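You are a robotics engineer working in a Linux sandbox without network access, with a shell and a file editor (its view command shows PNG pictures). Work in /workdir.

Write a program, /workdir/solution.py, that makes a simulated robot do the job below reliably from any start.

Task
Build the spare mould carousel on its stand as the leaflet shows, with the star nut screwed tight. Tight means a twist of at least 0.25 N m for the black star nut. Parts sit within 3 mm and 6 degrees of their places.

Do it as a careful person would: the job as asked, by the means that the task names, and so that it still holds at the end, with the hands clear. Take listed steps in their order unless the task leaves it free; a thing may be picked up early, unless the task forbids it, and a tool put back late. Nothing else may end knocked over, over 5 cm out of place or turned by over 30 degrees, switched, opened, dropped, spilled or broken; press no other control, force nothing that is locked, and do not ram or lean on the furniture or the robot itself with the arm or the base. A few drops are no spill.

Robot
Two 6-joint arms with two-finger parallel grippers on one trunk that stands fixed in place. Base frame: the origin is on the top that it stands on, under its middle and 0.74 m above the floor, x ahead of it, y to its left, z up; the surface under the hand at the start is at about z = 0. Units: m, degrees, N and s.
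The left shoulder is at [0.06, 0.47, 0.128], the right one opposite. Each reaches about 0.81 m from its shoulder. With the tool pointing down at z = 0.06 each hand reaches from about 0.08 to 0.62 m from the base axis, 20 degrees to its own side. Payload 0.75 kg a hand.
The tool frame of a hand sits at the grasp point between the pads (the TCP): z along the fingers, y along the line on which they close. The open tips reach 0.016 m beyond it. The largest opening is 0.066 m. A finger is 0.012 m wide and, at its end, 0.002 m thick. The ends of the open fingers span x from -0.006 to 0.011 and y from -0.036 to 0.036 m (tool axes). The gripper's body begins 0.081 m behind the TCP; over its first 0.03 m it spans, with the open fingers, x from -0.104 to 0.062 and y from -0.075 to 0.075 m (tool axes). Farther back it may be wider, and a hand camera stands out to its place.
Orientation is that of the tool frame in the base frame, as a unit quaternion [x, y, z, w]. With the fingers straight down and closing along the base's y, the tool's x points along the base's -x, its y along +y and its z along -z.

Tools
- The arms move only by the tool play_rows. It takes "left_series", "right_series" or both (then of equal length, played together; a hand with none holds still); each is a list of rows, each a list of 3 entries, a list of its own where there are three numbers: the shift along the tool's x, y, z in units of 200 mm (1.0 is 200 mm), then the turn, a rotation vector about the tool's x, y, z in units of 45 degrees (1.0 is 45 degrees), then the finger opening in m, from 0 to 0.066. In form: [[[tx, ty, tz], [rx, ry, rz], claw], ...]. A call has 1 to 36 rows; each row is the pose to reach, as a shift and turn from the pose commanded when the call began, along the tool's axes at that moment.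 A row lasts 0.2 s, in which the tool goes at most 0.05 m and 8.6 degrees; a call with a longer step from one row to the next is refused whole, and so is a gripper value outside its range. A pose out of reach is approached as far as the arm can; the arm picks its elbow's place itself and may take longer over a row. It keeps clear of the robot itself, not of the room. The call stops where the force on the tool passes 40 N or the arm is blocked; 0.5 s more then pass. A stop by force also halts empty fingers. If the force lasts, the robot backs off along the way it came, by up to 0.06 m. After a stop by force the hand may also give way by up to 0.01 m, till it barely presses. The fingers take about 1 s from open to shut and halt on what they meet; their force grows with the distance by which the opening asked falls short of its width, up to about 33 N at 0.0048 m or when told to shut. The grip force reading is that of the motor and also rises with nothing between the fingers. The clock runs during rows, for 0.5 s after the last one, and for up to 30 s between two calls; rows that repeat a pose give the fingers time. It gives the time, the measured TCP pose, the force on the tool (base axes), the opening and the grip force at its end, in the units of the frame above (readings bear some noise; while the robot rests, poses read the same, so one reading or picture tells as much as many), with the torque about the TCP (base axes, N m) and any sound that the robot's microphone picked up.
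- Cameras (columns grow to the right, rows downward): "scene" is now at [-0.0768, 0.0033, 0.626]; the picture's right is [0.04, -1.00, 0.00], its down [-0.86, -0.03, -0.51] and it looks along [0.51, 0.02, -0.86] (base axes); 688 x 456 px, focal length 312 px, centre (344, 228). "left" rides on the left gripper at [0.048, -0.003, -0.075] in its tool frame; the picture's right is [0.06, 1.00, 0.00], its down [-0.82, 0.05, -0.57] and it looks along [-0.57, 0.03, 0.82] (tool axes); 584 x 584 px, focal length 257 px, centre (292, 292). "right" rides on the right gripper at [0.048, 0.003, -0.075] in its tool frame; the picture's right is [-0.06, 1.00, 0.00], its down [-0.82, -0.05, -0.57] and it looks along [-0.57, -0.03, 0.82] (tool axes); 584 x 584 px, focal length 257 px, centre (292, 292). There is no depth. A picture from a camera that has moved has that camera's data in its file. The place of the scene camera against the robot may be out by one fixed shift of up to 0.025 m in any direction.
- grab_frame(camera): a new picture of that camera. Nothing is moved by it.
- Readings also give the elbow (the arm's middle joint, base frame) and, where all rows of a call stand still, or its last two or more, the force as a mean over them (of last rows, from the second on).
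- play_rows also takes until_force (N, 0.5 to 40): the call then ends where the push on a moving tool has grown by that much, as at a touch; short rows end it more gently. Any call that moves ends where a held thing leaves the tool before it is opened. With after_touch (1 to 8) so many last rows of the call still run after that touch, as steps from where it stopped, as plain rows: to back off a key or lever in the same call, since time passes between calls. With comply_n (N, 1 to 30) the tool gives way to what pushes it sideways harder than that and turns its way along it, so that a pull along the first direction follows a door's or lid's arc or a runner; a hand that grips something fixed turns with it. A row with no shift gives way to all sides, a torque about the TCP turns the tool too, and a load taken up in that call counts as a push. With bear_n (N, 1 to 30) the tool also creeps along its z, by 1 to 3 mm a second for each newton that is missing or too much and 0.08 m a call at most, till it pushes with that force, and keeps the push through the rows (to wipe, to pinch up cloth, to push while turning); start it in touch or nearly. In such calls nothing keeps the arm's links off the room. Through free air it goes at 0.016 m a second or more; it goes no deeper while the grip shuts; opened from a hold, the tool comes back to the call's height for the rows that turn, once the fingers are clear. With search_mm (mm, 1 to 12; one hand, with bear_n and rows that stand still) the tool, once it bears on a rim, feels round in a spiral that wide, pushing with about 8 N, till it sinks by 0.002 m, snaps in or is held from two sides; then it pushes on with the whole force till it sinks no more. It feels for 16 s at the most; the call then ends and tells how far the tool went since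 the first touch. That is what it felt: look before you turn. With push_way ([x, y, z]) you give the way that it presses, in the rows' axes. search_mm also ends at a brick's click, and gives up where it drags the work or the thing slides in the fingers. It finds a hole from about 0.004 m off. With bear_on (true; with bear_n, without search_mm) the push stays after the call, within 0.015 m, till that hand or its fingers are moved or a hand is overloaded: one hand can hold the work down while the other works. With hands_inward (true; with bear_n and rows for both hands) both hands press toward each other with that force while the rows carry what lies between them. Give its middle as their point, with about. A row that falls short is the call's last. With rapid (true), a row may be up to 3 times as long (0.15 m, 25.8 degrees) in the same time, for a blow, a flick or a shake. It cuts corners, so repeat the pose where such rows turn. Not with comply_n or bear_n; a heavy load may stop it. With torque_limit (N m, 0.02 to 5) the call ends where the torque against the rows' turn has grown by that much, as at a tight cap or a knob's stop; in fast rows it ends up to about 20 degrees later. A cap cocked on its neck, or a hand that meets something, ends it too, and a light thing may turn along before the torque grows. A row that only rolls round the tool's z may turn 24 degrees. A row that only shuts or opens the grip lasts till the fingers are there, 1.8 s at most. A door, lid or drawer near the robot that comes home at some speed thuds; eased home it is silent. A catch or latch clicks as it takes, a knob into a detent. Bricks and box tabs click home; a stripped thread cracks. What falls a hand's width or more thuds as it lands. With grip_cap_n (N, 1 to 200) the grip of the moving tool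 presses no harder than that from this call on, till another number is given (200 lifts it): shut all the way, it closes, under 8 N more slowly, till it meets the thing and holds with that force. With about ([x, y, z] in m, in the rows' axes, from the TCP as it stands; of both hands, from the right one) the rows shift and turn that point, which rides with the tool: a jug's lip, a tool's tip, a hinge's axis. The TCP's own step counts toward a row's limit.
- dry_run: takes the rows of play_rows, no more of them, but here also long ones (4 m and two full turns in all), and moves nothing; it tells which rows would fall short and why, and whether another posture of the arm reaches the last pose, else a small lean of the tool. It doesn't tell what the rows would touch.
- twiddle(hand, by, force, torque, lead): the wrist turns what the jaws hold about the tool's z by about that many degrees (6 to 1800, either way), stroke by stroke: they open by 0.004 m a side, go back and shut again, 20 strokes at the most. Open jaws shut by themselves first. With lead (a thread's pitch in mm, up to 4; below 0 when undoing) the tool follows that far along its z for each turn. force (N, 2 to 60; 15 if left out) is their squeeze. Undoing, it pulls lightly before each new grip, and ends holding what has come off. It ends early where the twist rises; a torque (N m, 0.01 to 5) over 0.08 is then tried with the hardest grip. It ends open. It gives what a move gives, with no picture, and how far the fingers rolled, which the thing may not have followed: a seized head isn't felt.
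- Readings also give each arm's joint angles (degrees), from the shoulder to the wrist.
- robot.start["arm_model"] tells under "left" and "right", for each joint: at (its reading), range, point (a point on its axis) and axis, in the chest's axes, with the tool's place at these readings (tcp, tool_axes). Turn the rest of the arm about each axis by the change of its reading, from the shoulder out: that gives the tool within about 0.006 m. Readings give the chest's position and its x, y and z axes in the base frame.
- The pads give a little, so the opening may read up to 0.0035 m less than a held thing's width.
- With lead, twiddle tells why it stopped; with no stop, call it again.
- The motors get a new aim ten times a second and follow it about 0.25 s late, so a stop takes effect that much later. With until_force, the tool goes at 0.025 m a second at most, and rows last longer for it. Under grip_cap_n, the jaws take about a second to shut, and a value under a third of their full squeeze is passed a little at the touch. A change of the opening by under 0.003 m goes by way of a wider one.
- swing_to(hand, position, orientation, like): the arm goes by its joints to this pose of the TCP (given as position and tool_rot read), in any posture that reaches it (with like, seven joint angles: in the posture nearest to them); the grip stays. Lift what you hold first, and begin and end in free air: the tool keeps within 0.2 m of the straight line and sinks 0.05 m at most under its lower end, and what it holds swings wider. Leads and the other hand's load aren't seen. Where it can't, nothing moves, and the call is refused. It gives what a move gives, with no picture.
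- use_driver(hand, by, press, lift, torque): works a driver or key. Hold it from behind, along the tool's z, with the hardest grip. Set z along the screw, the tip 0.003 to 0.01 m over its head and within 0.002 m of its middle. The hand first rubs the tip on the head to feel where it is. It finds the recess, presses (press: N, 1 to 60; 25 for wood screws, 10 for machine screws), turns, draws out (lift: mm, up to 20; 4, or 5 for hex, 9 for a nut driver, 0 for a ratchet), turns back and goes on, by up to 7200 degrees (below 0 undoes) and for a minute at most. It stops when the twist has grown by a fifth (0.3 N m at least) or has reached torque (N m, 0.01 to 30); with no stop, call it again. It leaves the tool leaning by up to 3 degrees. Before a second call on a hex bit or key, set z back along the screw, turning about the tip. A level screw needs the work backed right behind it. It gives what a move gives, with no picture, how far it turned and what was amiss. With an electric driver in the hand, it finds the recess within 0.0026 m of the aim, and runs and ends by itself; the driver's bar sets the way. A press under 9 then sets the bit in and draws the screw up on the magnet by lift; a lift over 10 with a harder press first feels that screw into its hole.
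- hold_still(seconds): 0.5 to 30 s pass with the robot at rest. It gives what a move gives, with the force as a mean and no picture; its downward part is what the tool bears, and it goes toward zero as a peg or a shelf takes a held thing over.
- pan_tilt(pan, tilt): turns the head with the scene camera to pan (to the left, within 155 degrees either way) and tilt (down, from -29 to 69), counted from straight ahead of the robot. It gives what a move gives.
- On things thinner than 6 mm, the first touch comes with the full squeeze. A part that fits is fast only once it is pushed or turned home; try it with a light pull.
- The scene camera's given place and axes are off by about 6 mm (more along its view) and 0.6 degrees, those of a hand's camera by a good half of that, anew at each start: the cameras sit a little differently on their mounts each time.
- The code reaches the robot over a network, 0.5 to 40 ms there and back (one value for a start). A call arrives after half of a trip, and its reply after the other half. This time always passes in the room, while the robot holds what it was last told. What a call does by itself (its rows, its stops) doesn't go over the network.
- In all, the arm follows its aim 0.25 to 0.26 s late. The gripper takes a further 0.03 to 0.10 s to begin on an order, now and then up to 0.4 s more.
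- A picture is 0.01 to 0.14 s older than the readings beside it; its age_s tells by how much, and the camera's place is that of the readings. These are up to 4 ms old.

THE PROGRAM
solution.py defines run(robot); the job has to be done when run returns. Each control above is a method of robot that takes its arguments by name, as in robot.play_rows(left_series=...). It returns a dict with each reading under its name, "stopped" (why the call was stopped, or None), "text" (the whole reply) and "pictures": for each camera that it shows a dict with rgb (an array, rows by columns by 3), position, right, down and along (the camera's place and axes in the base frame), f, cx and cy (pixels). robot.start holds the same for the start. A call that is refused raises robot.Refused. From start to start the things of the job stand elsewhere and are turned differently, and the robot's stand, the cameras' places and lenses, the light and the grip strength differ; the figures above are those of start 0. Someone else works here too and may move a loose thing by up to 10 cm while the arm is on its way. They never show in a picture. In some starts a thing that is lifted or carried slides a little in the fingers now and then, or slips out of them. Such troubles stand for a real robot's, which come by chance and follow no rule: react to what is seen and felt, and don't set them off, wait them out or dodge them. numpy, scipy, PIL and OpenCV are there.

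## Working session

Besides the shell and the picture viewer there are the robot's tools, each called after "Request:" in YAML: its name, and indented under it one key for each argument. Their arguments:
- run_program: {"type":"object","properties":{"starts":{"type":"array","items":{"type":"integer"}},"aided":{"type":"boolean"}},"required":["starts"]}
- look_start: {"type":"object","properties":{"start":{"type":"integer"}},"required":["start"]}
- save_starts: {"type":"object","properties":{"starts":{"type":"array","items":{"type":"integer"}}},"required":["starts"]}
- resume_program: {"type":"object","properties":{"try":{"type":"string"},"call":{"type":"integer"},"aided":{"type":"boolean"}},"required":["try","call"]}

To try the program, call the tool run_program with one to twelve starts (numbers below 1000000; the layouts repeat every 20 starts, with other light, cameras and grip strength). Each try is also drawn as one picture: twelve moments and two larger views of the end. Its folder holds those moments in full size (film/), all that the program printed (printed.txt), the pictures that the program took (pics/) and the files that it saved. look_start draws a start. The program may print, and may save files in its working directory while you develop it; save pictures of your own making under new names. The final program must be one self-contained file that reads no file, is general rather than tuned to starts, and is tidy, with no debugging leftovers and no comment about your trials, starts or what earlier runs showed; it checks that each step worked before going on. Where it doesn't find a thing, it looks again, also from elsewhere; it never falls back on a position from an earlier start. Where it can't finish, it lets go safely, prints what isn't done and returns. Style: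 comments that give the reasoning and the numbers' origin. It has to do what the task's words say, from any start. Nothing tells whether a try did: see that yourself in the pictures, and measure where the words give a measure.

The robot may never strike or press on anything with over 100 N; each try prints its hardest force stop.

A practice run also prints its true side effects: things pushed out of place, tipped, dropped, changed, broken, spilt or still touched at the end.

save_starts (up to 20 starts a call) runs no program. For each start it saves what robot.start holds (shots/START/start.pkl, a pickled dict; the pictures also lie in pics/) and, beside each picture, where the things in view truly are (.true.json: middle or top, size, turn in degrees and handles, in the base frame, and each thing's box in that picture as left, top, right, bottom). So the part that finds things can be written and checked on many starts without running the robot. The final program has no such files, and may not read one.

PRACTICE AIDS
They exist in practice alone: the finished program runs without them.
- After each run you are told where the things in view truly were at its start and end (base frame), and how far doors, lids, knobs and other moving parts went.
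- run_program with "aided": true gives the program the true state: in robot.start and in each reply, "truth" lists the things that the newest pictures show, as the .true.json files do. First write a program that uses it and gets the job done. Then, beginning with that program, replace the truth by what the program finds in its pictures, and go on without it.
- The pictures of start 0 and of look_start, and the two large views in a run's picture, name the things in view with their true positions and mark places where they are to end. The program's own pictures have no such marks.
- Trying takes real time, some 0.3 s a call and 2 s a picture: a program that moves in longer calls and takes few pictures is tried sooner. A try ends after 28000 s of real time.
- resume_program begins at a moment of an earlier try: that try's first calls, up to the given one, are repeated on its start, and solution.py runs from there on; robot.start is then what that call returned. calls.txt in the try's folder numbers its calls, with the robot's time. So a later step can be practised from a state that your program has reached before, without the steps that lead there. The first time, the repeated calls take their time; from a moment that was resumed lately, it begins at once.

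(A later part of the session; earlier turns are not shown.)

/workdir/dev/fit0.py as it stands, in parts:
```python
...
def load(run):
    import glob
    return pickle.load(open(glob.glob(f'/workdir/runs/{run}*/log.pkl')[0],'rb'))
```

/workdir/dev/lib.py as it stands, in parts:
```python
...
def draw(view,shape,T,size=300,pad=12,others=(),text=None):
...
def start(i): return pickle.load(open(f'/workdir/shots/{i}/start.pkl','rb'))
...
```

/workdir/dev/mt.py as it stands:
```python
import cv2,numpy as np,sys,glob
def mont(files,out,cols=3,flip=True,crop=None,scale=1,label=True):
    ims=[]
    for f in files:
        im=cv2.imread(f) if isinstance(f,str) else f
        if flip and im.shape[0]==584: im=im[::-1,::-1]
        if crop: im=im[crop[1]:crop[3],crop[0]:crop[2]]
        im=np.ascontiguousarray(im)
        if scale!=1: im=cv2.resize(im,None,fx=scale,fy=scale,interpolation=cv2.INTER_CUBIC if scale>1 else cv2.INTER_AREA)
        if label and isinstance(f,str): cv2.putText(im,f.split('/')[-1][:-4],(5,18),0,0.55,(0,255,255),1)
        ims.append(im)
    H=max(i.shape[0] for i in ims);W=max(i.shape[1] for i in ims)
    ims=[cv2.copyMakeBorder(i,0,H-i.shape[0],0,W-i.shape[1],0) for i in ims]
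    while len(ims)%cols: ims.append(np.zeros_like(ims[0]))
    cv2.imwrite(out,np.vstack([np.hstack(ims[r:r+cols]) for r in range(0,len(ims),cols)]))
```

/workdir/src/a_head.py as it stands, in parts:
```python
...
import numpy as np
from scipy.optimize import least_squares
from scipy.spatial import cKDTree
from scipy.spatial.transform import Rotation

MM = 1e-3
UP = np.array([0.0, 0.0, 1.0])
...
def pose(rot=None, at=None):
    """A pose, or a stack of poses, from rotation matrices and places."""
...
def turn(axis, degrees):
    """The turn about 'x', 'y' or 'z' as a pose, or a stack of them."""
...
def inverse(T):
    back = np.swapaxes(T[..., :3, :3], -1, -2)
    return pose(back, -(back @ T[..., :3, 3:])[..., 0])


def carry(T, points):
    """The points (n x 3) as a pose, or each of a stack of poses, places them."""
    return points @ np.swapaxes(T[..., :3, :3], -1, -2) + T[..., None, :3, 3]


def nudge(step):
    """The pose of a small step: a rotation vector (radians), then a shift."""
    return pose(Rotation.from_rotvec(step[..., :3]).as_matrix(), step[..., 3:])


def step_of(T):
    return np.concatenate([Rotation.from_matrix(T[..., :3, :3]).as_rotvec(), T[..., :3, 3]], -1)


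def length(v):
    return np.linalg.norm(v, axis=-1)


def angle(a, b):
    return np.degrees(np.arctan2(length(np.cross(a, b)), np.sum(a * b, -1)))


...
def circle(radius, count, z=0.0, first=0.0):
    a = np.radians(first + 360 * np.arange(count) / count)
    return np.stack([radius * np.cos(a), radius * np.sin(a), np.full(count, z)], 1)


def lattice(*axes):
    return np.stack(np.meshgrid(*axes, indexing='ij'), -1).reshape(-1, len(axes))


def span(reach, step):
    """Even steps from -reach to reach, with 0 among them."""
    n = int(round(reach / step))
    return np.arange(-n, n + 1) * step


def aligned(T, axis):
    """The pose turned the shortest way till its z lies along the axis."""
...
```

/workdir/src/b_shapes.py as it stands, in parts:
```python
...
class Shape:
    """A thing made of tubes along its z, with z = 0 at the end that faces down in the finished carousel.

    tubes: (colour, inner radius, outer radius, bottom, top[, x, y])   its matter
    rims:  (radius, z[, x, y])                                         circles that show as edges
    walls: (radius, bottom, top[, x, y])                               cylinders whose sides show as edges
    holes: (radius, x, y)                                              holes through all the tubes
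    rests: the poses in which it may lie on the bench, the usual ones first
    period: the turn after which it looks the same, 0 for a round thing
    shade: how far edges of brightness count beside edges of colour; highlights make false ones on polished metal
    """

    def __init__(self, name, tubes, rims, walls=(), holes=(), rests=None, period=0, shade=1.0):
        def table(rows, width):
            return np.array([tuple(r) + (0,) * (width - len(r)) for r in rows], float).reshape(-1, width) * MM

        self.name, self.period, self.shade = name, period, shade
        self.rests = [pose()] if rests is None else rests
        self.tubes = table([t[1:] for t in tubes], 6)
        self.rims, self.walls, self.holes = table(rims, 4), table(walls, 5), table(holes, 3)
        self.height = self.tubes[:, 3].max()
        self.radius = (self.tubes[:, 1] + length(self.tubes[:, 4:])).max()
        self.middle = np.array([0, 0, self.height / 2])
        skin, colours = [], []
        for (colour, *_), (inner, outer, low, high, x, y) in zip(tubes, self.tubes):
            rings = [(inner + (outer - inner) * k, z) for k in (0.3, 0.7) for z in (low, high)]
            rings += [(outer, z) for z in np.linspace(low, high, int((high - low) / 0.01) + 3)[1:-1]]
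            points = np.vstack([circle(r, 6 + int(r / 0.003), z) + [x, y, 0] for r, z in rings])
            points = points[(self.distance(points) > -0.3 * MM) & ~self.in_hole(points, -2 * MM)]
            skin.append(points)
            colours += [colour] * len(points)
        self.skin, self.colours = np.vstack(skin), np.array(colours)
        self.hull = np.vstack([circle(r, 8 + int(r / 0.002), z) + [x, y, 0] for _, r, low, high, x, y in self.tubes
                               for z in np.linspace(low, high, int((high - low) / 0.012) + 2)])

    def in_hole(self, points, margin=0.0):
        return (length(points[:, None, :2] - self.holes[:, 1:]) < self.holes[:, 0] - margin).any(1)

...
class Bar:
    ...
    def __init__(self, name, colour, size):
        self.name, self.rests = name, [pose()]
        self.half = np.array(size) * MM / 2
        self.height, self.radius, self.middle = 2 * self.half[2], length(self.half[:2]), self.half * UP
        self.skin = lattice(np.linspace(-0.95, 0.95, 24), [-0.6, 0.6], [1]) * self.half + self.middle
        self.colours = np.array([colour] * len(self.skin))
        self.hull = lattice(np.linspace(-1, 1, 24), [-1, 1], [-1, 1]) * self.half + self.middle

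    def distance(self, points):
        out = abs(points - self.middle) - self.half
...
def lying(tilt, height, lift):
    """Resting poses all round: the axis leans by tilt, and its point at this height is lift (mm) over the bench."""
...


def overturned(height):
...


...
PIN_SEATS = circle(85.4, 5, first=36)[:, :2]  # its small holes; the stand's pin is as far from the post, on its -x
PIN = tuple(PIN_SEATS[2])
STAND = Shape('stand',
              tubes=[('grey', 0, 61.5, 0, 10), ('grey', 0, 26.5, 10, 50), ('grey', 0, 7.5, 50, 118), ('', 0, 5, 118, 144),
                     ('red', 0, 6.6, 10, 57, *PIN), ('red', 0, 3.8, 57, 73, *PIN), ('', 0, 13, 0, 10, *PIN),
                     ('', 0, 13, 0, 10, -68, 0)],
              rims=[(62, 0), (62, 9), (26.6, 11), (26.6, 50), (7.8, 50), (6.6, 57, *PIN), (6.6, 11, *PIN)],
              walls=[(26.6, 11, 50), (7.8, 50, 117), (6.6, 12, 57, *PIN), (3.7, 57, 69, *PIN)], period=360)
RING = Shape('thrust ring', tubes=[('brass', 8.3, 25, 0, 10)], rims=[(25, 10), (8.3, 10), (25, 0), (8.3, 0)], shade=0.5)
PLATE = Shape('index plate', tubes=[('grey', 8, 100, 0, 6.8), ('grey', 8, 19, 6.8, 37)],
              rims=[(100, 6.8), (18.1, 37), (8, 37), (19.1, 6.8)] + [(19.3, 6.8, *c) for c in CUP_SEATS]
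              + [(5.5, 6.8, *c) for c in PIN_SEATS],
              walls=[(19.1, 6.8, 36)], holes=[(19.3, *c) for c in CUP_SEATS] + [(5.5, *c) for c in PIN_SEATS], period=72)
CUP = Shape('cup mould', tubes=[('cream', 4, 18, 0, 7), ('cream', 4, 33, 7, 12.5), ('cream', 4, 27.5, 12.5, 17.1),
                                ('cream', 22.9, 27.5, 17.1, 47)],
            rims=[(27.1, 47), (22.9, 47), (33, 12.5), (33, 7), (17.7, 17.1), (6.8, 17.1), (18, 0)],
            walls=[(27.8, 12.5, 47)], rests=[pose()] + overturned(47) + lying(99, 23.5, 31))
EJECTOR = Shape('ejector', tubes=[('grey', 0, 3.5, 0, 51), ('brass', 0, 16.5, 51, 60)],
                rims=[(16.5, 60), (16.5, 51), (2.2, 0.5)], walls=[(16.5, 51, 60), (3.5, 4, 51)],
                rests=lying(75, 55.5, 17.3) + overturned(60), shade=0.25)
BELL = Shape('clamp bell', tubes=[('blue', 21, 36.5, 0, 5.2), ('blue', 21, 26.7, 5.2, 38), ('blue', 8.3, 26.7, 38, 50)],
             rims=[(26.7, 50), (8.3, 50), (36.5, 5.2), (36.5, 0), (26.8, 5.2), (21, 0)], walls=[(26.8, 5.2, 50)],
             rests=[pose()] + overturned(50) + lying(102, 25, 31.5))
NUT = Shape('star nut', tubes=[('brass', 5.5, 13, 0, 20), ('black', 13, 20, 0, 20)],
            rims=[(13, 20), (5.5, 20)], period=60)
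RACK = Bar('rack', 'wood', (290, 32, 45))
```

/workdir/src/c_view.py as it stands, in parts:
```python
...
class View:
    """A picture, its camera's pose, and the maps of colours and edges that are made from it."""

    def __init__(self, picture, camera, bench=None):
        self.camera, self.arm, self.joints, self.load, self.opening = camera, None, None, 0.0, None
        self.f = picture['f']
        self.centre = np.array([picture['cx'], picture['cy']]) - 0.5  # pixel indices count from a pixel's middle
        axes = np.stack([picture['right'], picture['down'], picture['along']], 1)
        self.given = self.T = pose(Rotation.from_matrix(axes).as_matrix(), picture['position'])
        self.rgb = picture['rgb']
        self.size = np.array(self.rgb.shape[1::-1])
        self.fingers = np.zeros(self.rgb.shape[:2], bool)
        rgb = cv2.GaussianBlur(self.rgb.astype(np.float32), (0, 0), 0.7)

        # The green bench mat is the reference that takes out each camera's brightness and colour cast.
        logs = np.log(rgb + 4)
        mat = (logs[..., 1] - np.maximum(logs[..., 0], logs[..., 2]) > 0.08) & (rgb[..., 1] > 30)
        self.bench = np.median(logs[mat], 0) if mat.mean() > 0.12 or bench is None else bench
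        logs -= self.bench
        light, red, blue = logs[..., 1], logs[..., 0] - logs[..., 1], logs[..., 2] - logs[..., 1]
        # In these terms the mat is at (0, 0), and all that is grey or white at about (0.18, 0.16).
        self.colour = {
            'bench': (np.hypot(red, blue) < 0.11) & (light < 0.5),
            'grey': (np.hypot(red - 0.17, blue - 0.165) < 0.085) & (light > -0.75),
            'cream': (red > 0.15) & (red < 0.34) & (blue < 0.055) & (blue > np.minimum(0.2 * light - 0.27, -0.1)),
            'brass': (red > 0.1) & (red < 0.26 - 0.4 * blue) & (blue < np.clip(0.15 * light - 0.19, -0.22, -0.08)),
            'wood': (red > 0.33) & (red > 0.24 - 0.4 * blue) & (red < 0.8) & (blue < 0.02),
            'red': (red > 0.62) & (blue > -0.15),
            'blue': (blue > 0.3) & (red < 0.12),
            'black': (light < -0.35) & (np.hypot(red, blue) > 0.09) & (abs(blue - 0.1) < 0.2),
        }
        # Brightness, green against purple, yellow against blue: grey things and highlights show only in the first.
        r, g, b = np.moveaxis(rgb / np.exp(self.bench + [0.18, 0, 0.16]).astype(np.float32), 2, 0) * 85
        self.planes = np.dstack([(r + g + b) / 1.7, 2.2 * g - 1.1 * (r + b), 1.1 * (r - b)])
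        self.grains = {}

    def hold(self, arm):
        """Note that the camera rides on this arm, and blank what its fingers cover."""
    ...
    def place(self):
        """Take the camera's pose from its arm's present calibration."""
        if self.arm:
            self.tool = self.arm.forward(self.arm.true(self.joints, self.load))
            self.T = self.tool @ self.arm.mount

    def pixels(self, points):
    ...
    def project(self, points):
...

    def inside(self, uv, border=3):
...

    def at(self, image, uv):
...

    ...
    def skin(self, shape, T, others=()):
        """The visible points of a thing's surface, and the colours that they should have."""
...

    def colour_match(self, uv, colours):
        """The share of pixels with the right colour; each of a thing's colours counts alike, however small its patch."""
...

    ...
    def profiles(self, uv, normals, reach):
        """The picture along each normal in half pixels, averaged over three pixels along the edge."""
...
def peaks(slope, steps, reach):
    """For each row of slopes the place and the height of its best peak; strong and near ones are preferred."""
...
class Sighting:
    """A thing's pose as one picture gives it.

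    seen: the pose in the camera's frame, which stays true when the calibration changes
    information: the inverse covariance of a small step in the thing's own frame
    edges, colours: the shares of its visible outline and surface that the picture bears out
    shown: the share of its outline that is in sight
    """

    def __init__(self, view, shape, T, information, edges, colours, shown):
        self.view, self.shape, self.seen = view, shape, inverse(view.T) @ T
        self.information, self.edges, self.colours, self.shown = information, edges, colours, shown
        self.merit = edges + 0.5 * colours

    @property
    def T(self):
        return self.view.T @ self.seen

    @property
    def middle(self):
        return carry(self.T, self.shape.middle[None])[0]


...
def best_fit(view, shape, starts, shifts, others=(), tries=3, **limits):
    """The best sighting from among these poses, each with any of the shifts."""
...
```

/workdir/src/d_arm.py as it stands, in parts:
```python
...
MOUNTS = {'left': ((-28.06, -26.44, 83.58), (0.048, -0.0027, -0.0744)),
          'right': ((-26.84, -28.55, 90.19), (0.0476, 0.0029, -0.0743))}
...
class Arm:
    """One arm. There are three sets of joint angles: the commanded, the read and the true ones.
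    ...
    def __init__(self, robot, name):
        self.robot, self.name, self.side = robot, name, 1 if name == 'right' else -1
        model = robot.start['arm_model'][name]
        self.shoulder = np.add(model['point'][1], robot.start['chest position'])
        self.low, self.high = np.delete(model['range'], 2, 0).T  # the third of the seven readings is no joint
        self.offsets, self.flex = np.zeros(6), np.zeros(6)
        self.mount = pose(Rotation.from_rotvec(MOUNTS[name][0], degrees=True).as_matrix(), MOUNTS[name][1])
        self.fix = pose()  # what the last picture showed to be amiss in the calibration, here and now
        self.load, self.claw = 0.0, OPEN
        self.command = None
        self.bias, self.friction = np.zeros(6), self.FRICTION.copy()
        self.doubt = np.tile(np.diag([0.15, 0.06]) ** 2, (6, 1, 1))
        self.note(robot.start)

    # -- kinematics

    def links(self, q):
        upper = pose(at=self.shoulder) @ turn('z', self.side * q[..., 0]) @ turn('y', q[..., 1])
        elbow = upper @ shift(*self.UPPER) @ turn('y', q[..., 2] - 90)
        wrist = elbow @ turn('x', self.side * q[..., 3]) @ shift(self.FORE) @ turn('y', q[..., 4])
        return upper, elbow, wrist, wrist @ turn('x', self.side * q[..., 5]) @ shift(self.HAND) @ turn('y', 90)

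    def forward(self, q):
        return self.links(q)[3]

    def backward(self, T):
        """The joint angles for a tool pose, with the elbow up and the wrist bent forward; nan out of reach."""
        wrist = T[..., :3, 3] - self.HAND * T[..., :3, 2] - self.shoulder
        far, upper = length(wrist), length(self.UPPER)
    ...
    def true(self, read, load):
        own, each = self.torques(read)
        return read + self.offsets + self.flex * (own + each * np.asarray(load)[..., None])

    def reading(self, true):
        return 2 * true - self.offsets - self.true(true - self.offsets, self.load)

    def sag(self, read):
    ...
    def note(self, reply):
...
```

View /workdir/view/a.png

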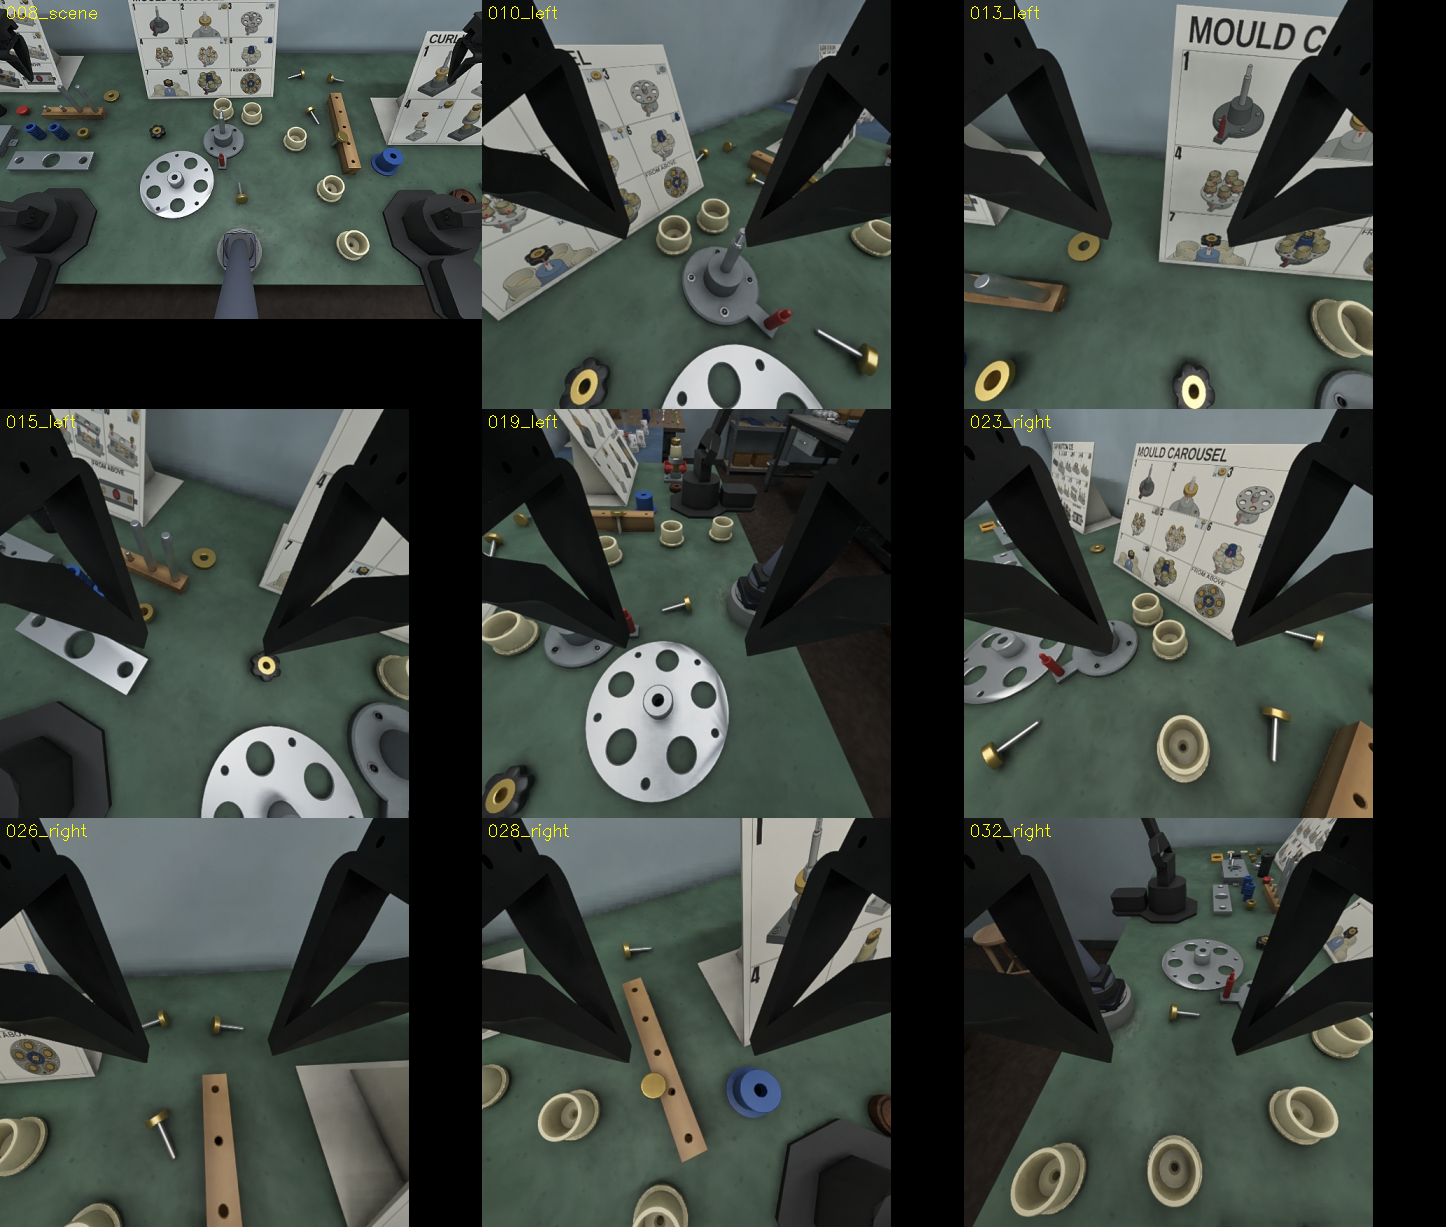

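```bash
cd /workdir; python3 - <<'E'
s=open('src/a_head.py').read()
s=s.replace("from scipy.optimize import least_squares\nfrom scipy.spatial import cKDTree\n","from scipy import ndimage, sparse\n")
s=s.replace('''def carry(T, points):''','''def pointing(yaw=0.0, pitch=0.0):
    """The tool's turn with the fingers down, tipped by pitch towards the heading yaw; its camera looks that way too."""
    return turn('z', yaw) @ turn('y', 180 - np.asarray(pitch))


def carry(T, points):''')
open('src/a_head.py','w').write(s)

s=open('src/b_shapes.py').read()
s=s.replace('''    rests: the poses in which''','''    mark:  (colour, radius, x, y, z)                                   a patch of colour by which it is found
    rests: the poses in which''')
s=s.replace("def __init__(self, name, tubes, rims, walls=(), holes=(), rests=None, period=0, shade=1.0):","def __init__(self, name, tubes, rims, mark, walls=(), holes=(), rests=None, period=0, shade=1.0):")
s=s.replace("self.rests = [pose()] if rests is None else rests","self.mark = mark[0], mark[1] * MM, np.array(mark[2:]) * MM\n        self.rests = rests or list(turn('z', np.arange(0, period or 1, 6)))")
s=s.replace("self.middle = np.array([0, 0, self.height / 2])","self.middle = np.array([0, 0, self.height / 2])\n        self.reach = np.hypot(self.radius, self.height / 2)")
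s=s.replace("self.name, self.rests = name, [pose()]","self.name, self.rests = name, list(turn('z', np.arange(0, 180, 4)))")
s=s.replace("        self.skin = lattice(np.linspace(-0.95","        self.reach, self.mark = length(self.half), (colour, self.half[0], self.middle)\n        self.skin = lattice(np.linspace(-0.95")
s=s.replace("(3.7, 57, 69, *PIN)], period=360)","(3.7, 57, 69, *PIN)],\n              mark=('red', 9, *PIN, 40), period=360)")
s=s.replace("(25, 0), (8.3, 0)], shade=0.5)","(25, 0), (8.3, 0)],\n             mark=('brass', 25, 0, 0, 8), shade=0.5)")
s=s.replace("for c in PIN_SEATS], period=72)","for c in PIN_SEATS],\n              mark=('grey', 100, 0, 0, 7), period=72)")
s=s.replace("walls=[(27.8, 12.5, 47)], rests","walls=[(27.8, 12.5, 47)], mark=('cream', 33, 0, 0, 24), rests")
s=s.replace("rests=lying(75, 55.5, 17.3) + overturned(60), shade","mark=('brass', 14, 0, 0, 55.5),\n                rests=lying(75, 55.5, 17.3) + lying(90, 55.5, 16.5) + lying(17, 55.5, 53) + overturned(60), shade")
s=s.replace("rests=[pose()] + overturned(50)","mark=('blue', 33, 0, 0, 25), rests=[pose()] + overturned(50)")
s=s.replace("rims=[(13, 20), (5.5, 20)], period=60)","rims=[(13, 20), (5.5, 20)], mark=('brass', 13, 0, 0, 20), period=60)")
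open('src/b_shapes.py','w').write(s)

s=open('src/c_view.py').read()
s=s.replace("'bench': (np.hypot(red, blue) < 0.11) & (light < 0.5),","'bench': (np.hypot(red, blue) < 0.11) & (light < 0.5) & (light > -0.8),")
s=s.replace("(abs(blue - 0.1) < 0.2),","(abs(blue - 0.1) < 0.2) & (red < 0.45),")
s=s.replace('''        self.camera, self.arm, self.joints, self.load, self.opening = camera, None, None, 0.0, None
''','''        self.arm, self.joints, self.load, self.opening, self.tool = None, None, 0.0, None, None
        self.step = np.zeros(6)  # by which the camera's pose is off in this picture alone
''').replace("def __init__(self, picture, camera, bench=None):","def __init__(self, picture, bench=None):")
s=s.replace('''        if self.arm:
            self.tool = self.arm.forward(self.arm.true(self.joints, self.load))
            self.T = self.tool @ self.arm.mount
''','''        self.T = self.given @ nudge(self.step)
        if self.arm:
            self.T = self.arm.forward(self.arm.true(self.joints, self.load)) @ self.arm.mount @ nudge(self.step)
            self.tool = self.T @ inverse(self.arm.mount)

    def fade(self):
        """Free the memory of the maps; the calibration needs only the camera's pose."""
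        self.rgb = self.planes = self.colour = self.grains = self.fingers = None
''')
open('src/c_view.py','w').write(s)
E
cat >> src/c_view.py <<'E'


def find_mount(view, arm):
    """The camera's true place on the gripper, from the edges of the dark fingers in its picture.

    The mount is off by about 2.5 mm and 0.25 degrees. That matters most, since each grasp is aimed from this camera.
    """
    tip_near, tip_far, root_far, root_near = np.array([(8.35, 0.47, 17.24), (-1.52, 0, 16.03), (-23.03, 6.05, -43.0),
                                                       (13.89, 14.4, -12.0)]) * MM + [0, arm.opening / 2, 0]
    points, ways, outward = [], [], []
    for a, b, shares, sign in ((tip_near, tip_far, np.linspace(0.25, 0.75, 4), 1), (tip_far, root_far, np.linspace(0.05, 0.85, 24), 1),
                               (tip_near, root_near, np.linspace(0.08, 0.9, 20), -1)):
        for side in (1, -1):
            points.append((a + shares[:, None] * (b - a)) * [1, side, 1])
            ways.append(np.tile((b - a) * [1, side, 1], (len(shares), 1)))
            outward += [sign * side] * len(shares)
    points, ways, outward = np.vstack(points), np.vstack(ways), np.array(outward)[:, None]
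    prior = np.diag(1 / np.r_[np.radians([0.25] * 3), [2.5 * MM] * 3] ** 2)
    step = np.zeros(6)

    def pixels(steps, of=points):
        return view.pixels(carry(inverse(arm.mount @ nudge(steps)), of))

    for reach in (40, 30, 20, 12, 8, 5, 4):
        uv = pixels(step)
        along = pixels(step, points + 1e-3 * ways) - uv
        normals = along[:, ::-1] * [1, -1] * outward * OUTSIGN / length(along)[:, None]
        profile, steps = view.profiles(uv, normals, reach)
        light = profile[..., 0]
        dark = np.roll(light, 6, 1)[:, 1:-1] < 80  # 3 px inside the edge; the mat reads 134
        rise = light[:, 2:] - light[:, :-2]
        off, strength = peaks(np.minimum(rise, 17) * dark + 0.05 * rise, steps[1:-1], reach)
        found = uv + off[:, None] * normals
        for _ in range(3):
            miss = ((pixels(step) - found) * normals).sum(1)
            slope = ((((pixels(step + np.eye(6) * 1e-5) - found) * normals).sum(-1) - miss) / 1e-5).T
            weight = np.clip(strength / 13, 0, 1) ** 2 / (1 + (miss / (0.15 * reach)) ** 2)
            step -= np.linalg.solve(slope.T @ (slope * weight[:, None]) + prior, slope.T @ (weight * miss) + prior @ step)
    return arm.mount @ nudge(step), np.mean((abs(miss) < 1) & (strength > 4))
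E
cd dev; cat > t11.py <<'E'
from lib import *
import lib
class R: pass
for sg in (1,-1):
  lib.OUTSIGN=sg; out=[]
  for i in range(20):
    R.start=start(i)
    for n in('left','right'):
        a=Arm(R,n); v=View(R.start['pictures'][n]); m,q=find_mount(v,a); out.append(np.r_[(m[:3,3]-a.mount[:3,3])*1e3,q])
  out=np.array(out); print(sg,out.mean(0),out.std(0),np.sort(out[:,3])[:8],out[:2])
E
python3 t11.py
```

```text
1 [-0.7685 -0.9003  1.2246  0.0516] [8.1176 5.2002 2.5641 0.0332] [0.0104 0.0104 0.0104 0.0208 0.0208 0.0208 0.0208 0.0208] [[ -5.9167  -7.6224   1.0215   0.0104]
 [-13.4758  -2.2238  -4.0001   0.0417]]
-1 [-0.0051 -0.0597 -0.1983  0.9878] [2.9336 2.0812 3.0764 0.02  ] [0.9062 0.9271 0.9583 0.9583 0.9688 0.9688 0.9792 0.9792] [[ 4.7674 -0.7421  1.1714  0.9792]
 [ 1.8483 -0.5097 -2.3907  1.    ]]
```

```bash
cd /workdir; sed -i 's/along\[:, ::-1\] \* \[1, -1\] \* outward \* OUTSIGN/along[:, ::-1] * [-1, 1] * outward/' src/c_view.py
python3 - <<'E'
s=open('/workdir/src/d_arm.py').read()
s=s.replace('''        self.offsets, self.flex = np.zeros(6), np.zeros(6)
        self.mount = pose(Rotation.from_rotvec(MOUNTS[name][0], degrees=True).as_matrix(), MOUNTS[name][1])
''','''        self.errors = np.zeros(18)  # the joints' offsets (degrees) and flex (degrees per N m), and a step of the mount
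        self.bracket = pose(Rotation.from_rotvec(MOUNTS[name][0], degrees=True).as_matrix(), MOUNTS[name][1])
''')
s=s.replace('''    # -- kinematics

''','''    # -- kinematics

    @property
    def mount(self):
        return self.bracket @ nudge(self.errors[12:])

''')
s=s.replace("return read + self.offsets + self.flex * (own","return read + self.errors[:6] + self.errors[6:12] * (own")
s=s.replace("        return 2 * true - self.offsets - self.true(true - self.offsets, self.load)\n","""        read = true
        for _ in range(3):
            read = read + true - self.true(read, self.load)
        return read
""")
open('/workdir/src/d_arm.py','w').write(s)
E
cat > src/e_world.py <<'E'


# ---------------------------------------------------------------------------------------------------------------------
# The map of the bench
# ---------------------------------------------------------------------------------------------------------------------

# How far a thing may be from its first guess: in tilt about x and y and in turn (degrees), then along x, y and z.
FLAT = (0.15, 0.15, 20, 0.05, 0.05, 0.3 * MM)   # it stands on the bench
PROPPED = (8, 8, 20, 0.05, 0.05, 5 * MM)        # it lies, and may lean on something
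FITTED = (3, 3, 20, 5 * MM, 5 * MM, 5 * MM)     # it was put into the carousel
BENCH = np.array([(-0.1, -0.68), (0.8, 0.68)])  # the corners of what the arms can reach


def weights(slack):
    return 1 / np.r_[np.radians(slack[:3]), slack[3:]]


class Thing:
    """A thing for as long as it stays in one place."""

    def __init__(self, shape, T, slack):
        self.shape, self.slack, self.step = shape, slack, np.zeros(6)
        self.pivot = pose(at=carry(T, shape.middle[None])[0])
        self.local = inverse(self.pivot) @ T
        self.sightings = []

    @property
    def T(self):
        return self.pivot @ nudge(self.step) @ self.local

    @property
    def middle(self):
        return self.pivot[:3, 3] + self.step[3:]


class Clutter:
    """The heights of all that is not on the map by name. Space is free once a camera has looked through it."""
    CELL = 0.008
    LEVELS = np.array([0, 10, 20, 35, 50, 70, 100, 130, 170, 220, 290]) * MM  # the leaflets end below the last

    def __init__(self):
        x, y = (np.arange(a, b, self.CELL) for a, b in BENCH.T)
        self.points = lattice(x, y, self.LEVELS).reshape(len(x), len(y), -1, 3)
        self.free = np.zeros(self.points.shape[:3], bool)
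        self.suspect = np.zeros(self.points.shape[:2], bool)
        self.field = None

    def carve(self, view, depths):
        """depths: how far the sight is clear at each pixel, 0 where it ends on something unknown."""
        local = carry(inverse(view.T), self.points.reshape(-1, 3)).reshape(self.points.shape)
        uv = view.pixels(local)
        seen = view.inside(uv) & (local[..., 2] > 0.05) & ~view.at(view.fingers, uv)
        clear = view.at(depths, uv)
        self.free |= seen & (local[..., 2] < clear)
        self.suspect |= (seen & (clear == 0))[..., 0]
        self.field = None

    def heights(self):
        """Nothing here overhangs, so a column is free from its lowest free level on; two in a row must agree."""
        free = self.free.copy()
        free[..., :-1] &= self.free[..., 1:]
        free[..., 0] |= ~self.suspect
        free[..., -1] = True
        return self.LEVELS[free.argmax(2)]

    def distance(self, points):
        if self.field is None:
            self.field = ndimage.distance_transform_edt(self.heights()[..., None] <= np.arange(46) * self.CELL, self.CELL)
        index = (points - np.r_[BENCH[0], 0]) / self.CELL
        return ndimage.map_coordinates(self.field, np.moveaxis(index, -1, 0), order=1, mode='nearest') - self.CELL / 2


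class World:
    """Where the things are, and the calibration that makes all pictures of them agree."""
    KIT = {STAND: 1, PLATE: 1, RACK: 1, BELL: 1, CUP: 5, RING: 1, NUT: 1, EJECTOR: 5}
    # How far the arms' errors may go: the joints' offsets and flex, and the mount once the fingers have placed it.
    ARM_SLACK = np.r_[[2.5] * 6, 1e-3, 0.1, 0.1, 0.4, 0.4, 1e-3, np.radians([0.25] * 3), [0.5 * MM] * 3]
    SCENE_SLACK = (0.7, 0.7, 0.7, 0.015, 0.015, 0.015)

    def __init__(self, arms):
        self.arms = arms
        self.things = []   # those that are there now
        self.history = []  # these and those that have been moved since; their sightings still calibrate
        self.clutter = Clutter()
        self.scene_step = np.zeros(6)  # the head stays put, so all its pictures are off alike

    def all(self, shape):
        return [t for t in self.things if t.shape is shape]

    def add(self, shape, T, slack):
        self.things.append(Thing(shape, T, slack))
        self.history.append(self.things[-1])
        return self.things[-1]

    def solids(self, without=()):
        return [(t.shape, t.T) for t in self.things if t not in without]

    def screens(self, view, shape, middle, without=(), extra=0.0):
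        """The things that may stand between the camera and a thing there."""
        ray = middle - view.T[:3, 3]
        found = []
        for other, T in self.solids(without) + view.held:
            to = carry(T, other.middle[None])[0] - view.T[:3, 3]
            share = np.clip(to @ ray / (ray @ ray), 0, 1)
            if length(to - share * ray) < other.reach + share * (shape.reach + extra):
                found.append((other, T))
        return found

    # -- calibration

    def adjust(self):
        """Least squares over the arms' errors, each picture's own error and the things' poses."""
        marks = [t for t in self.history if t.sightings]
        pairs = [(k, s) for k, t in enumerate(marks) for s in t.sightings]
        if not pairs:
            return
        sightings, mark_of = [s for _, s in pairs], np.array([k for k, _ in pairs])
        views = list({s.view: 0 for s in sightings})
        view_of = np.array([views.index(s.view) for s in sightings])
        arm_of = np.array([self.arms.index(v.arm) if v.arm else 0 for v in views])
        step_ids = np.array([k + 1 if v.arm else 0 for k, v in enumerate(views)])
        first_view, first_mark = 36, 36 + 6 * (len(views) + 1)
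        x = np.concatenate([a.errors for a in self.arms] + [self.scene_step] + [v.step for v in views] + [t.step for t in marks])
        prior = np.concatenate([1 / self.ARM_SLACK] * 2 + [weights(self.SCENE_SLACK)]
                               + [weights((0.12,) * 3 + (0.6 * MM,) * 3) / (1 + 6 * v.load) for v in views]
                               + [weights(t.slack) for t in marks]) ** 2
        columns = np.hstack([18 * arm_of[view_of, None] + np.arange(18), first_view + 6 * step_ids[view_of, None] + np.arange(6),
                             first_mark + 6 * mark_of[:, None] + np.arange(6)])
        seen, roots = np.array([s.seen for s in sightings]), np.array([s.root for s in sightings])
        pivots, places = np.array([t.pivot for t in marks]), np.array([t.local for t in marks])
        riders = [(arm, [k for k, v in enumerate(views) if v.arm is arm]) for arm in self.arms]

        def misses(x):
            cameras = np.array([v.given for v in views])
            for k, (arm, own) in enumerate(riders):
                arm.errors = x[18 * k:18 * k + 18]
                if own:
                    joints = arm.true(np.array([views[i].joints for i in own]), [views[i].load for i in own])
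                    cameras[own] = arm.forward(joints) @ arm.mount
            cameras = cameras @ nudge(x[first_view:first_mark].reshape(-1, 6)[step_ids])
            mapped = inverse(pivots @ nudge(x[first_mark:].reshape(-1, 6)) @ places)
            return (roots @ step_of(mapped[mark_of] @ cameras[view_of] @ seen)[..., None])[..., 0]

        def slopes(x, miss):
            """Each sighting depends on 30 unknowns, so all those of one kind can be probed at once."""
            found = np.zeros((len(sightings), 6, 30))
            for k in range(30):
                probe = x.copy()
                probe[columns[:, k]] += 1e-6
                found[..., k] = (misses(probe) - miss) / 1e-6
            return sparse.csr_matrix((found.ravel(), np.repeat(columns, 6, 0).ravel(), 30 * np.arange(miss.size + 1)),
                                     (miss.size, len(x)))

        for round_ in range(6):
            miss = misses(x)
            if round_ % 3 == 0:
                slope = slopes(x, miss)
            trust = np.repeat(1 / (1 + (miss ** 2).sum(1) / 16), 6)  # a sighting 4 sigma off counts half
            normal = (slope.T @ sparse.diags(trust) @ slope).toarray() + np.diag(prior)
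            x = x - np.linalg.solve(normal, slope.T @ (trust * miss.ravel()) + prior * x)
        for s, miss in zip(sightings, misses(x)):
            s.miss = length(miss)
        steps = x[first_view:first_mark].reshape(-1, 6)
        self.scene_step = steps[0]
        for view, k in zip(views, step_ids):
            view.step = steps[k]
            view.place()
        for thing, step in zip(marks, x[first_mark:].reshape(-1, 6)):
            thing.step = step

    def align(self, view):
        """Turn a camera whose arm is not calibrated yet till the things' colours fall on the picture's."""
        skins = [view.skin(t.shape, t.T) for t in self.things]
        skins = [(carry(inverse(view.T), p[::1 + len(p) // 40]), c[::1 + len(p) // 40]) for p, c in skins if len(p) > 10]
        best = np.zeros(3)
        for reach, pitch in ((7.5, 1.5), (1.5, 0.3)):
            turns = best + np.radians(lattice(*[span(reach, pitch)] * 3))
            poses = inverse(nudge(np.c_[turns, np.zeros_like(turns)]))
            score = sum(view.colour_match(view.pixels(carry(poses, p)), c) for p, c in skins) - 5 * length(turns) ** 2
            best = turns[score.argmax()]
        view.step = np.r_[best, 0, 0, 0]
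        view.place()

    # -- seeing

    def track(self, view, thing, reach=0.009):
        """Look for a thing about where the map has it."""
        others = self.screens(view, thing.shape, thing.middle, [thing], reach)
        pitch = 2 * length(thing.middle - view.T[:3, 3]) / view.f
        shifts = lattice(span(reach, pitch), span(reach, pitch), [0])
        slack = tuple(np.hypot(thing.slack, (2, 2, 0, 0, 0, 0.006)))
        sighting = best_fit(view, thing.shape, [thing.T], shifts, others, slack=slack)
        return sighting if sighting and sighting.shown > 0.25 and sighting.edges > 0.45 and sighting.colours > 0.45 else None

    def vanished(self, view, thing):
        """Whether the picture shows the bench where the thing should be."""
        points, _ = view.skin(thing.shape, thing.T, self.screens(view, thing.shape, thing.middle, [thing]))
        return len(points) > 0.15 * len(thing.shape.skin) and view.at(view.colour['bench'], view.project(points)).mean() > 0.5

    def cover(self, view, grow):
        """For each pixel how far the far side of the known thing there is; 0 where there is none."""
        depths = np.zeros(view.rgb.shape[:2], np.float32)
        for shape, T in self.solids() + view.held:
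            for block in shape.blocks:
                local = carry(inverse(view.T) @ T, block)
                if local[:, 2].min() > 0.01:
                    cv2.fillConvexPoly(depths, cv2.convexHull(view.pixels(local).round().astype(np.int32)), float(local[:, 2].max()))
        return cv2.dilate(depths, np.ones((2 * grow + 1,) * 2, np.uint8))

    def seeds(self, view, shape, known):
        """Places where a patch of the shape's colour lies on the bench that no known thing accounts for."""
        colour, radius, mark = shape.mark
        x, y = (np.arange(a, b, 0.003) for a, b in BENCH.T)
        size = max(3, int(1.6 * radius / 0.003))

        def from_above(mask, z):
            local = carry(inverse(view.T), lattice(x, y, [z]))
            uv = view.pixels(local)
            return (view.at(mask, uv) & view.inside(uv) & (local[:, 2] > 0.03)).reshape(len(x), len(y)).astype(np.float32)

        found = []
        for z in {round(carry(rest, mark[None])[0, 2] / 0.02) * 0.02 for rest in shape.rests}:
            share = ndimage.gaussian_filter(from_above(view.colour[colour] & ~known & ~view.fingers, z), size / 3)
            for i, j in zip(*np.nonzero((share == ndimage.maximum_filter(share, size)) & (share > 0.15))):
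                # A drawing on a leaflet has no bench round it.
                uv = view.project(circle(1.3 * radius + 0.01, 24) + [x[i], y[j], 0])
                if view.at(view.colour['bench'] | known, uv).mean() > 0.3:
                    found.append((share[i, j], np.array([x[i], y[j], z])))
        return [place for _, place in sorted(found, key=lambda f: -f[0])]

    def detect(self, view, shape):
        """Put the things of this shape on the map that the picture shows for the first time."""
        known = self.cover(view, 2) > 0
        tried = []
        for seed in self.seeds(view, shape, known):
            ray = seed - view.T[:3, 3]
            if len(self.all(shape)) + sum(s is shape for s, _ in view.held) >= self.KIT[shape] + 2 or len(tried) > 14:
                break
            if view.at(known, view.project(seed[None]))[0] and shape is not PLATE or any(length(np.cross(ray, r)) < 0.01 * length(ray) * length(r) / length(ray) for r in tried):
                continue
            tried.append(ray)
            starts = []
            for rest in shape.rests:
                mark = carry(rest, shape.mark[2][None])[0]
                starts.append(pose(at=(seed + ray * (mark[2] - seed[2]) / ray[2] - mark) * [1, 1, 0]) @ rest)
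            reach = 0.008 + 0.15 * shape.reach
            pitch = max(1.5 * length(ray) / view.f, reach / 6)
            others = self.screens(view, shape, seed, extra=shape.reach)
            sighting = best_fit(view, shape, starts, lattice(span(reach, pitch), span(reach, pitch), [0]), others,
                                slack=(5, 5, 10, 0.02, 0.02, 0.01))
            if sighting:
                self.log(view, shape, seed, sighting)
            if sighting and sighting.shown > 0.5 and sighting.edges > 0.6 and sighting.colours > 0.55:
                self.enter(sighting)
                known = self.cover(view, 2) > 0

    def log(self, *a):
        pass

    def enter(self, sighting):
        """A new thing. If it stands flat, the bench fixes its height and tilt."""
        shape, T = sighting.shape, sighting.T
        flat = aligned(T, UP * np.sign(T[2, 2]))
        flat[2, 3] = shape.height * (T[2, 2] < 0)
        if shape is not EJECTOR and angle(T[:3, 2], flat[:3, 2]) < 6 and abs(T[2, 3] - flat[2, 3]) < 0.03:
            thing = self.add(shape, flat, FLAT)
        else:
            thing = self.add(shape, T, PROPPED)
        thing.sightings.append(sighting)
        return thing

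    def carve(self, view):
        bench = cv2.erode(cv2.morphologyEx(view.colour['bench'].astype(np.uint8), cv2.MORPH_CLOSE, np.ones((2, 2))), np.ones((3, 3)))
        self.clutter.carve(view, np.where(bench > 0, 9, self.cover(view, 4)))

    def observe(self, view):
        """Bring the map and the calibration up to date with a picture."""
        if not view.arm:
            view.step = self.scene_step
            view.place()
        for thing in list(self.things):
            sighting = self.track(view, thing)
            if sighting:
                thing.sightings.append(sighting)
            elif thing.shape is not STAND and self.vanished(view, thing):
                self.things.remove(thing)
        self.adjust()
        for shape, count in self.KIT.items():
            if len(self.all(shape)) + sum(s is shape for s, _ in view.held) < count:
                self.detect(view, shape)
        self.adjust()
E
python3 - <<'E'
s=open('/workdir/src/b_shapes.py').read()
s=s.replace('''    def in_hole(self''','''        self.blocks = [np.vstack([circle(r, 20, z) + [x, y, 0] for z in (low, high)]) for _, r, low, high, x, y in self.tubes]

    def in_hole(self''').replace("+ 2)])\n\n        self.blocks","+ 2)])\n        self.blocks")
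s=s.replace("[-1, 1], [-1, 1]) * self.half + self.middle\n","[-1, 1], [-1, 1]) * self.half + self.middle\n        self.blocks = [self.hull[4 * k:4 * k + 8] for k in range(23)]\n")
open('/workdir/src/b_shapes.py','w').write(s)
s=open('/workdir/src/c_view.py').read()
s=s.replace("        self.step = np.zeros(6)  # by","        self.held = []  # the shape and the pose of what the hands hold\n        self.step = np.zeros(6)  # by")
s=s.replace('''    information: the inverse covariance of a small step in the thing's own frame
''','''    root: turns a small step in the thing's own frame into multiples of the sighting's uncertainty
''')
s=s.replace('''        self.information, self.edges, self.colours, self.shown = information, edges, colours, shown
''','''        self.edges, self.colours, self.shown, self.miss = edges, colours, shown, 0.0
        # However sharp the picture, the models are good to 0.2 degrees and 0.15 mm only.
        floor = np.diag(np.r_[np.radians([0.2] * 3), [0.15 * MM] * 3] ** 2)
        values, vectors = np.linalg.eigh(information @ np.linalg.inv(np.eye(6) + floor @ information))
        self.root = (vectors * np.sqrt(np.maximum(values, 0))).T
''')
open('/workdir/src/c_view.py','w').write(s)
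E
cd dev; cat >> lib.py <<'E'
def survey_log(i,run='009'):
    log=pickle.load(open(f'/workdir/runs/{run}_start{i}/log.pkl','rb'))
    class R: start=log[0][1]
    arms=[Arm(R,n) for n in('left','right')]
    for a in arms: a.bracket=find_mount(View(R.start['pictures'][a.name]),a)[0]
    def views():
        for tag,r in log[1:]:
            if tag=='move':
                for a in arms: a.note(r)
                continue
            v=View(r['pictures'][tag]); v.truth=r.get('truth')
            if tag!='scene': v.hold(arms[tag=='right'])
            yield v
    return arms,views()
def all_truth(i):
    import re
    T={}
    for c in('scene','left','right'):
        for t in json.load(open(f'/workdir/shots/{i%20}/pics/000_{c}.true.json'))['things']: T[tuple(t['centre'])]=t
    return list(T.values())
E
cat > t12.py <<'E'
from lib import *
import sys,time
np.set_printoptions(precision=3)
i=int(sys.argv[1]); arms,views=survey_log(i); w=World(arms); crops=[]
def log(view,shape,seed,s):
    print('  ',shape.name,seed,s.middle,'e %.2f c %.2f sh %.2f tilt %.0f'%(s.edges,s.colours,s.shown,angle(s.T[:3,2],UP))); crops.append(draw(view,shape,s.T,150,text='%.2f %.2f'%(s.edges,s.colours)))
w.log=log
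v=next(views); t=time.time(); w.observe(v); print(time.time()-t,w.scene_step)
mont(crops,'../view/a.png',cols=9,flip=False)
E
python3 t12.py 11
```

```text
   stand [0.431 0.679 0.04 ] [0.35  0.751 0.073] e 0.42 c 0.31 sh 0.45 tilt 4
   stand [0.266 0.055 0.04 ] [0.342 0.053 0.078] e 0.93 c 0.81 sh 1.00 tilt 1
   stand [0.524 0.118 0.04 ] [0.584 0.211 0.072] e 0.48 c 0.33 sh 0.98 tilt 3
   index plate [0.209 0.181 0.   ] [0.2   0.175 0.032] e 1.00 c 0.99 sh 1.00 tilt 1
   index plate [0.614 0.679 0.   ] [0.631 0.693 0.019] e 0.48 c 0.66 sh 1.00 tilt 2
   index plate [0.278 0.679 0.   ] [0.281 0.649 0.019] e 0.33 c 0.48 sh 0.78 tilt 1
   index plate [ 0.797 -0.443  0.   ] [ 0.81  -0.411  0.017] e 0.16 c 0.80 sh 1.00 tilt 1
   rack [ 0.395 -0.317  0.02 ] [ 0.368 -0.307  0.029] e 0.83 c 0.94 sh 1.00 tilt 3
   rack [0.446 0.556 0.02 ] [0.435 0.575 0.02 ] e 0.51 c 0.62 sh 1.00 tilt 3
   clamp bell [ 0.263 -0.419  0.02 ] [ 0.262 -0.417  0.033] e 0.99 c 1.00 sh 1.00 tilt 1
   clamp bell [0.38 0.58 0.02] [0.375 0.59  0.034] e 0.55 c 0.40 sh 1.02 tilt 101
   clamp bell [0.386 0.664 0.02 ] [0.385 0.633 0.031] e 0.50 c 0.28 sh 1.00 tilt 98
   clamp bell [0.359 0.619 0.04 ] [0.381 0.614 0.031] e 0.53 c 0.51 sh 1.00 tilt 101
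   clamp bell [0.539 0.244 0.02 ] [0.539 0.245 0.03 ] e 0.54 c 0.04 sh 1.00 tilt 103
   cup mould [ 0.443 -0.035  0.02 ] [ 0.434 -0.035  0.03 ] e 0.91 c 1.00 sh 1.00 tilt 1
   cup mould [ 0.344 -0.167  0.02 ] [ 0.336 -0.163  0.031] e 0.95 c 1.00 sh 1.00 tilt 1
   cup mould [ 0.182 -0.242  0.02 ] [ 0.177 -0.239  0.032] e 0.95 c 1.00 sh 1.00 tilt 1
   cup mould [ 0.035 -0.269  0.02 ] [ 0.034 -0.264  0.033] e 0.92 c 1.00 sh 1.00 tilt 1
   cup mould [0.485 0.061 0.02 ] [0.457 0.058 0.027] e 0.92 c 1.00 sh 0.93 tilt 1
   cup mould [-0.073 -0.149  0.02 ] [-0.074 -0.137  0.031] e 0.21 c 0.60 sh 1.00 tilt 94
   cup mould [0.548 0.283 0.02 ] [0.546 0.262 0.03 ] e 0.59 c 0.46 sh 1.00 tilt 97
   cup mould [-0.076 -0.08   0.04 ] [-0.074 -0.094  0.031] e 0.21 c 0.50 sh 1.00 tilt 94
   cup mould [0.542 0.211 0.02 ] [0.547 0.205 0.032] e 0.61 c 0.45 sh 1.00 tilt 98
   cup mould [0.47  0.541 0.02 ] [0.452 0.545 0.032] e 0.57 c 0.24 sh 1.00 tilt 97
   cup mould [0.446 0.463 0.04 ] [0.436 0.464 0.029] e 0.49 c 0.16 sh 1.00 tilt 98
   cup mould [0.374 0.262 0.02 ] [0.367 0.247 0.029] e 0.44 c 0.08 sh 1.00 tilt 97
   cup mould [ 0.629 -0.224  0.02 ] [ 0.633 -0.199  0.032] e 0.37 c 0.06 sh 1.02 tilt 99
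   thrust ring [0.542 0.457 0.   ] [0.534 0.451 0.005] e 0.90 c 0.95 sh 1.00 tilt 1
   thrust ring [0.38  0.502 0.   ] [0.377 0.499 0.006] e 0.37 c 0.47 sh 1.00 tilt 0
   thrust ring [ 0.632 -0.332  0.   ] [ 0.622 -0.339  0.005] e 0.59 c 0.42 sh 1.00 tilt 0
   thrust ring [ 0.158 -0.002  0.   ] [0.167 0.002 0.004] e 0.30 c 0.24 sh 1.00 tilt 1
   thrust ring [0.392 0.271 0.   ] [0.382 0.267 0.003] e 0.79 c 0.11 sh 1.00 tilt 2
   thrust ring [ 0.482 -0.236  0.   ] [ 0.463 -0.24   0.003] e 0.44 c 0.19 sh 1.00 tilt 2
   thrust ring [ 0.659 -0.233  0.   ] [ 0.648 -0.215  0.005] e 0.45 c 0.26 sh 1.00 tilt 2
   star nut [0.368 0.487 0.02 ] [0.373 0.489 0.01 ] e 0.65 c 0.53 sh 1.00 tilt 1
   star nut [ 0.152 -0.002  0.02 ] [0.149 0.002 0.011] e 0.58 c 0.48 sh 1.00 tilt 0
   star nut [ 0.608 -0.32   0.02 ] [ 0.597 -0.317  0.009] e 0.70 c 0.37 sh 1.00 tilt 0
   star nut [0.377 0.262 0.02 ] [0.376 0.262 0.01 ] e 1.00 c 0.79 sh 1.00 tilt 0
   star nut [ 0.464 -0.23   0.02 ] [ 0.467 -0.23   0.01 ] e 0.65 c 0.49 sh 1.00 tilt 0
   star nut [ 0.635 -0.227  0.02 ] [ 0.642 -0.227  0.009] e 0.70 c 0.38 sh 1.00 tilt 0
   ejector [0.38  0.502 0.   ] [0.388 0.509 0.01 ] e 0.67 c 0.43 sh 1.00 tilt 75
   ejector [ 0.158 -0.002  0.   ] [ 0.149 -0.005  0.028] e 0.58 c 0.74 sh 0.97 tilt 17
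   ejector [ 0.632 -0.332  0.   ] [ 0.616 -0.348  0.009] e 0.97 c 0.77 sh 1.00 tilt 76
   ejector [ 0.482 -0.236  0.   ] [ 0.442 -0.24   0.01 ] e 0.81 c 0.68 sh 1.00 tilt 74
   ejector [ 0.665 -0.233  0.   ] [ 0.634 -0.2    0.01 ] e 0.75 c 0.63 sh 1.00 tilt 75
   ejector [ 0.512 -0.044  0.06 ] [ 0.565 -0.03   0.01 ] e 0.69 c 0.19 sh 1.00 tilt 76
   ejector [ 0.509 -0.02   0.06 ] [ 0.577 -0.035  0.011] e 0.69 c 0.33 sh 1.00 tilt 75
   ejector [0.539 0.097 0.06 ] [0.542 0.11  0.028] e 0.64 c 0.39 sh 1.00 tilt 18
20.689927577972412 [ 0.001  0.006 -0.004 -0.003  0.004  0.011]
```

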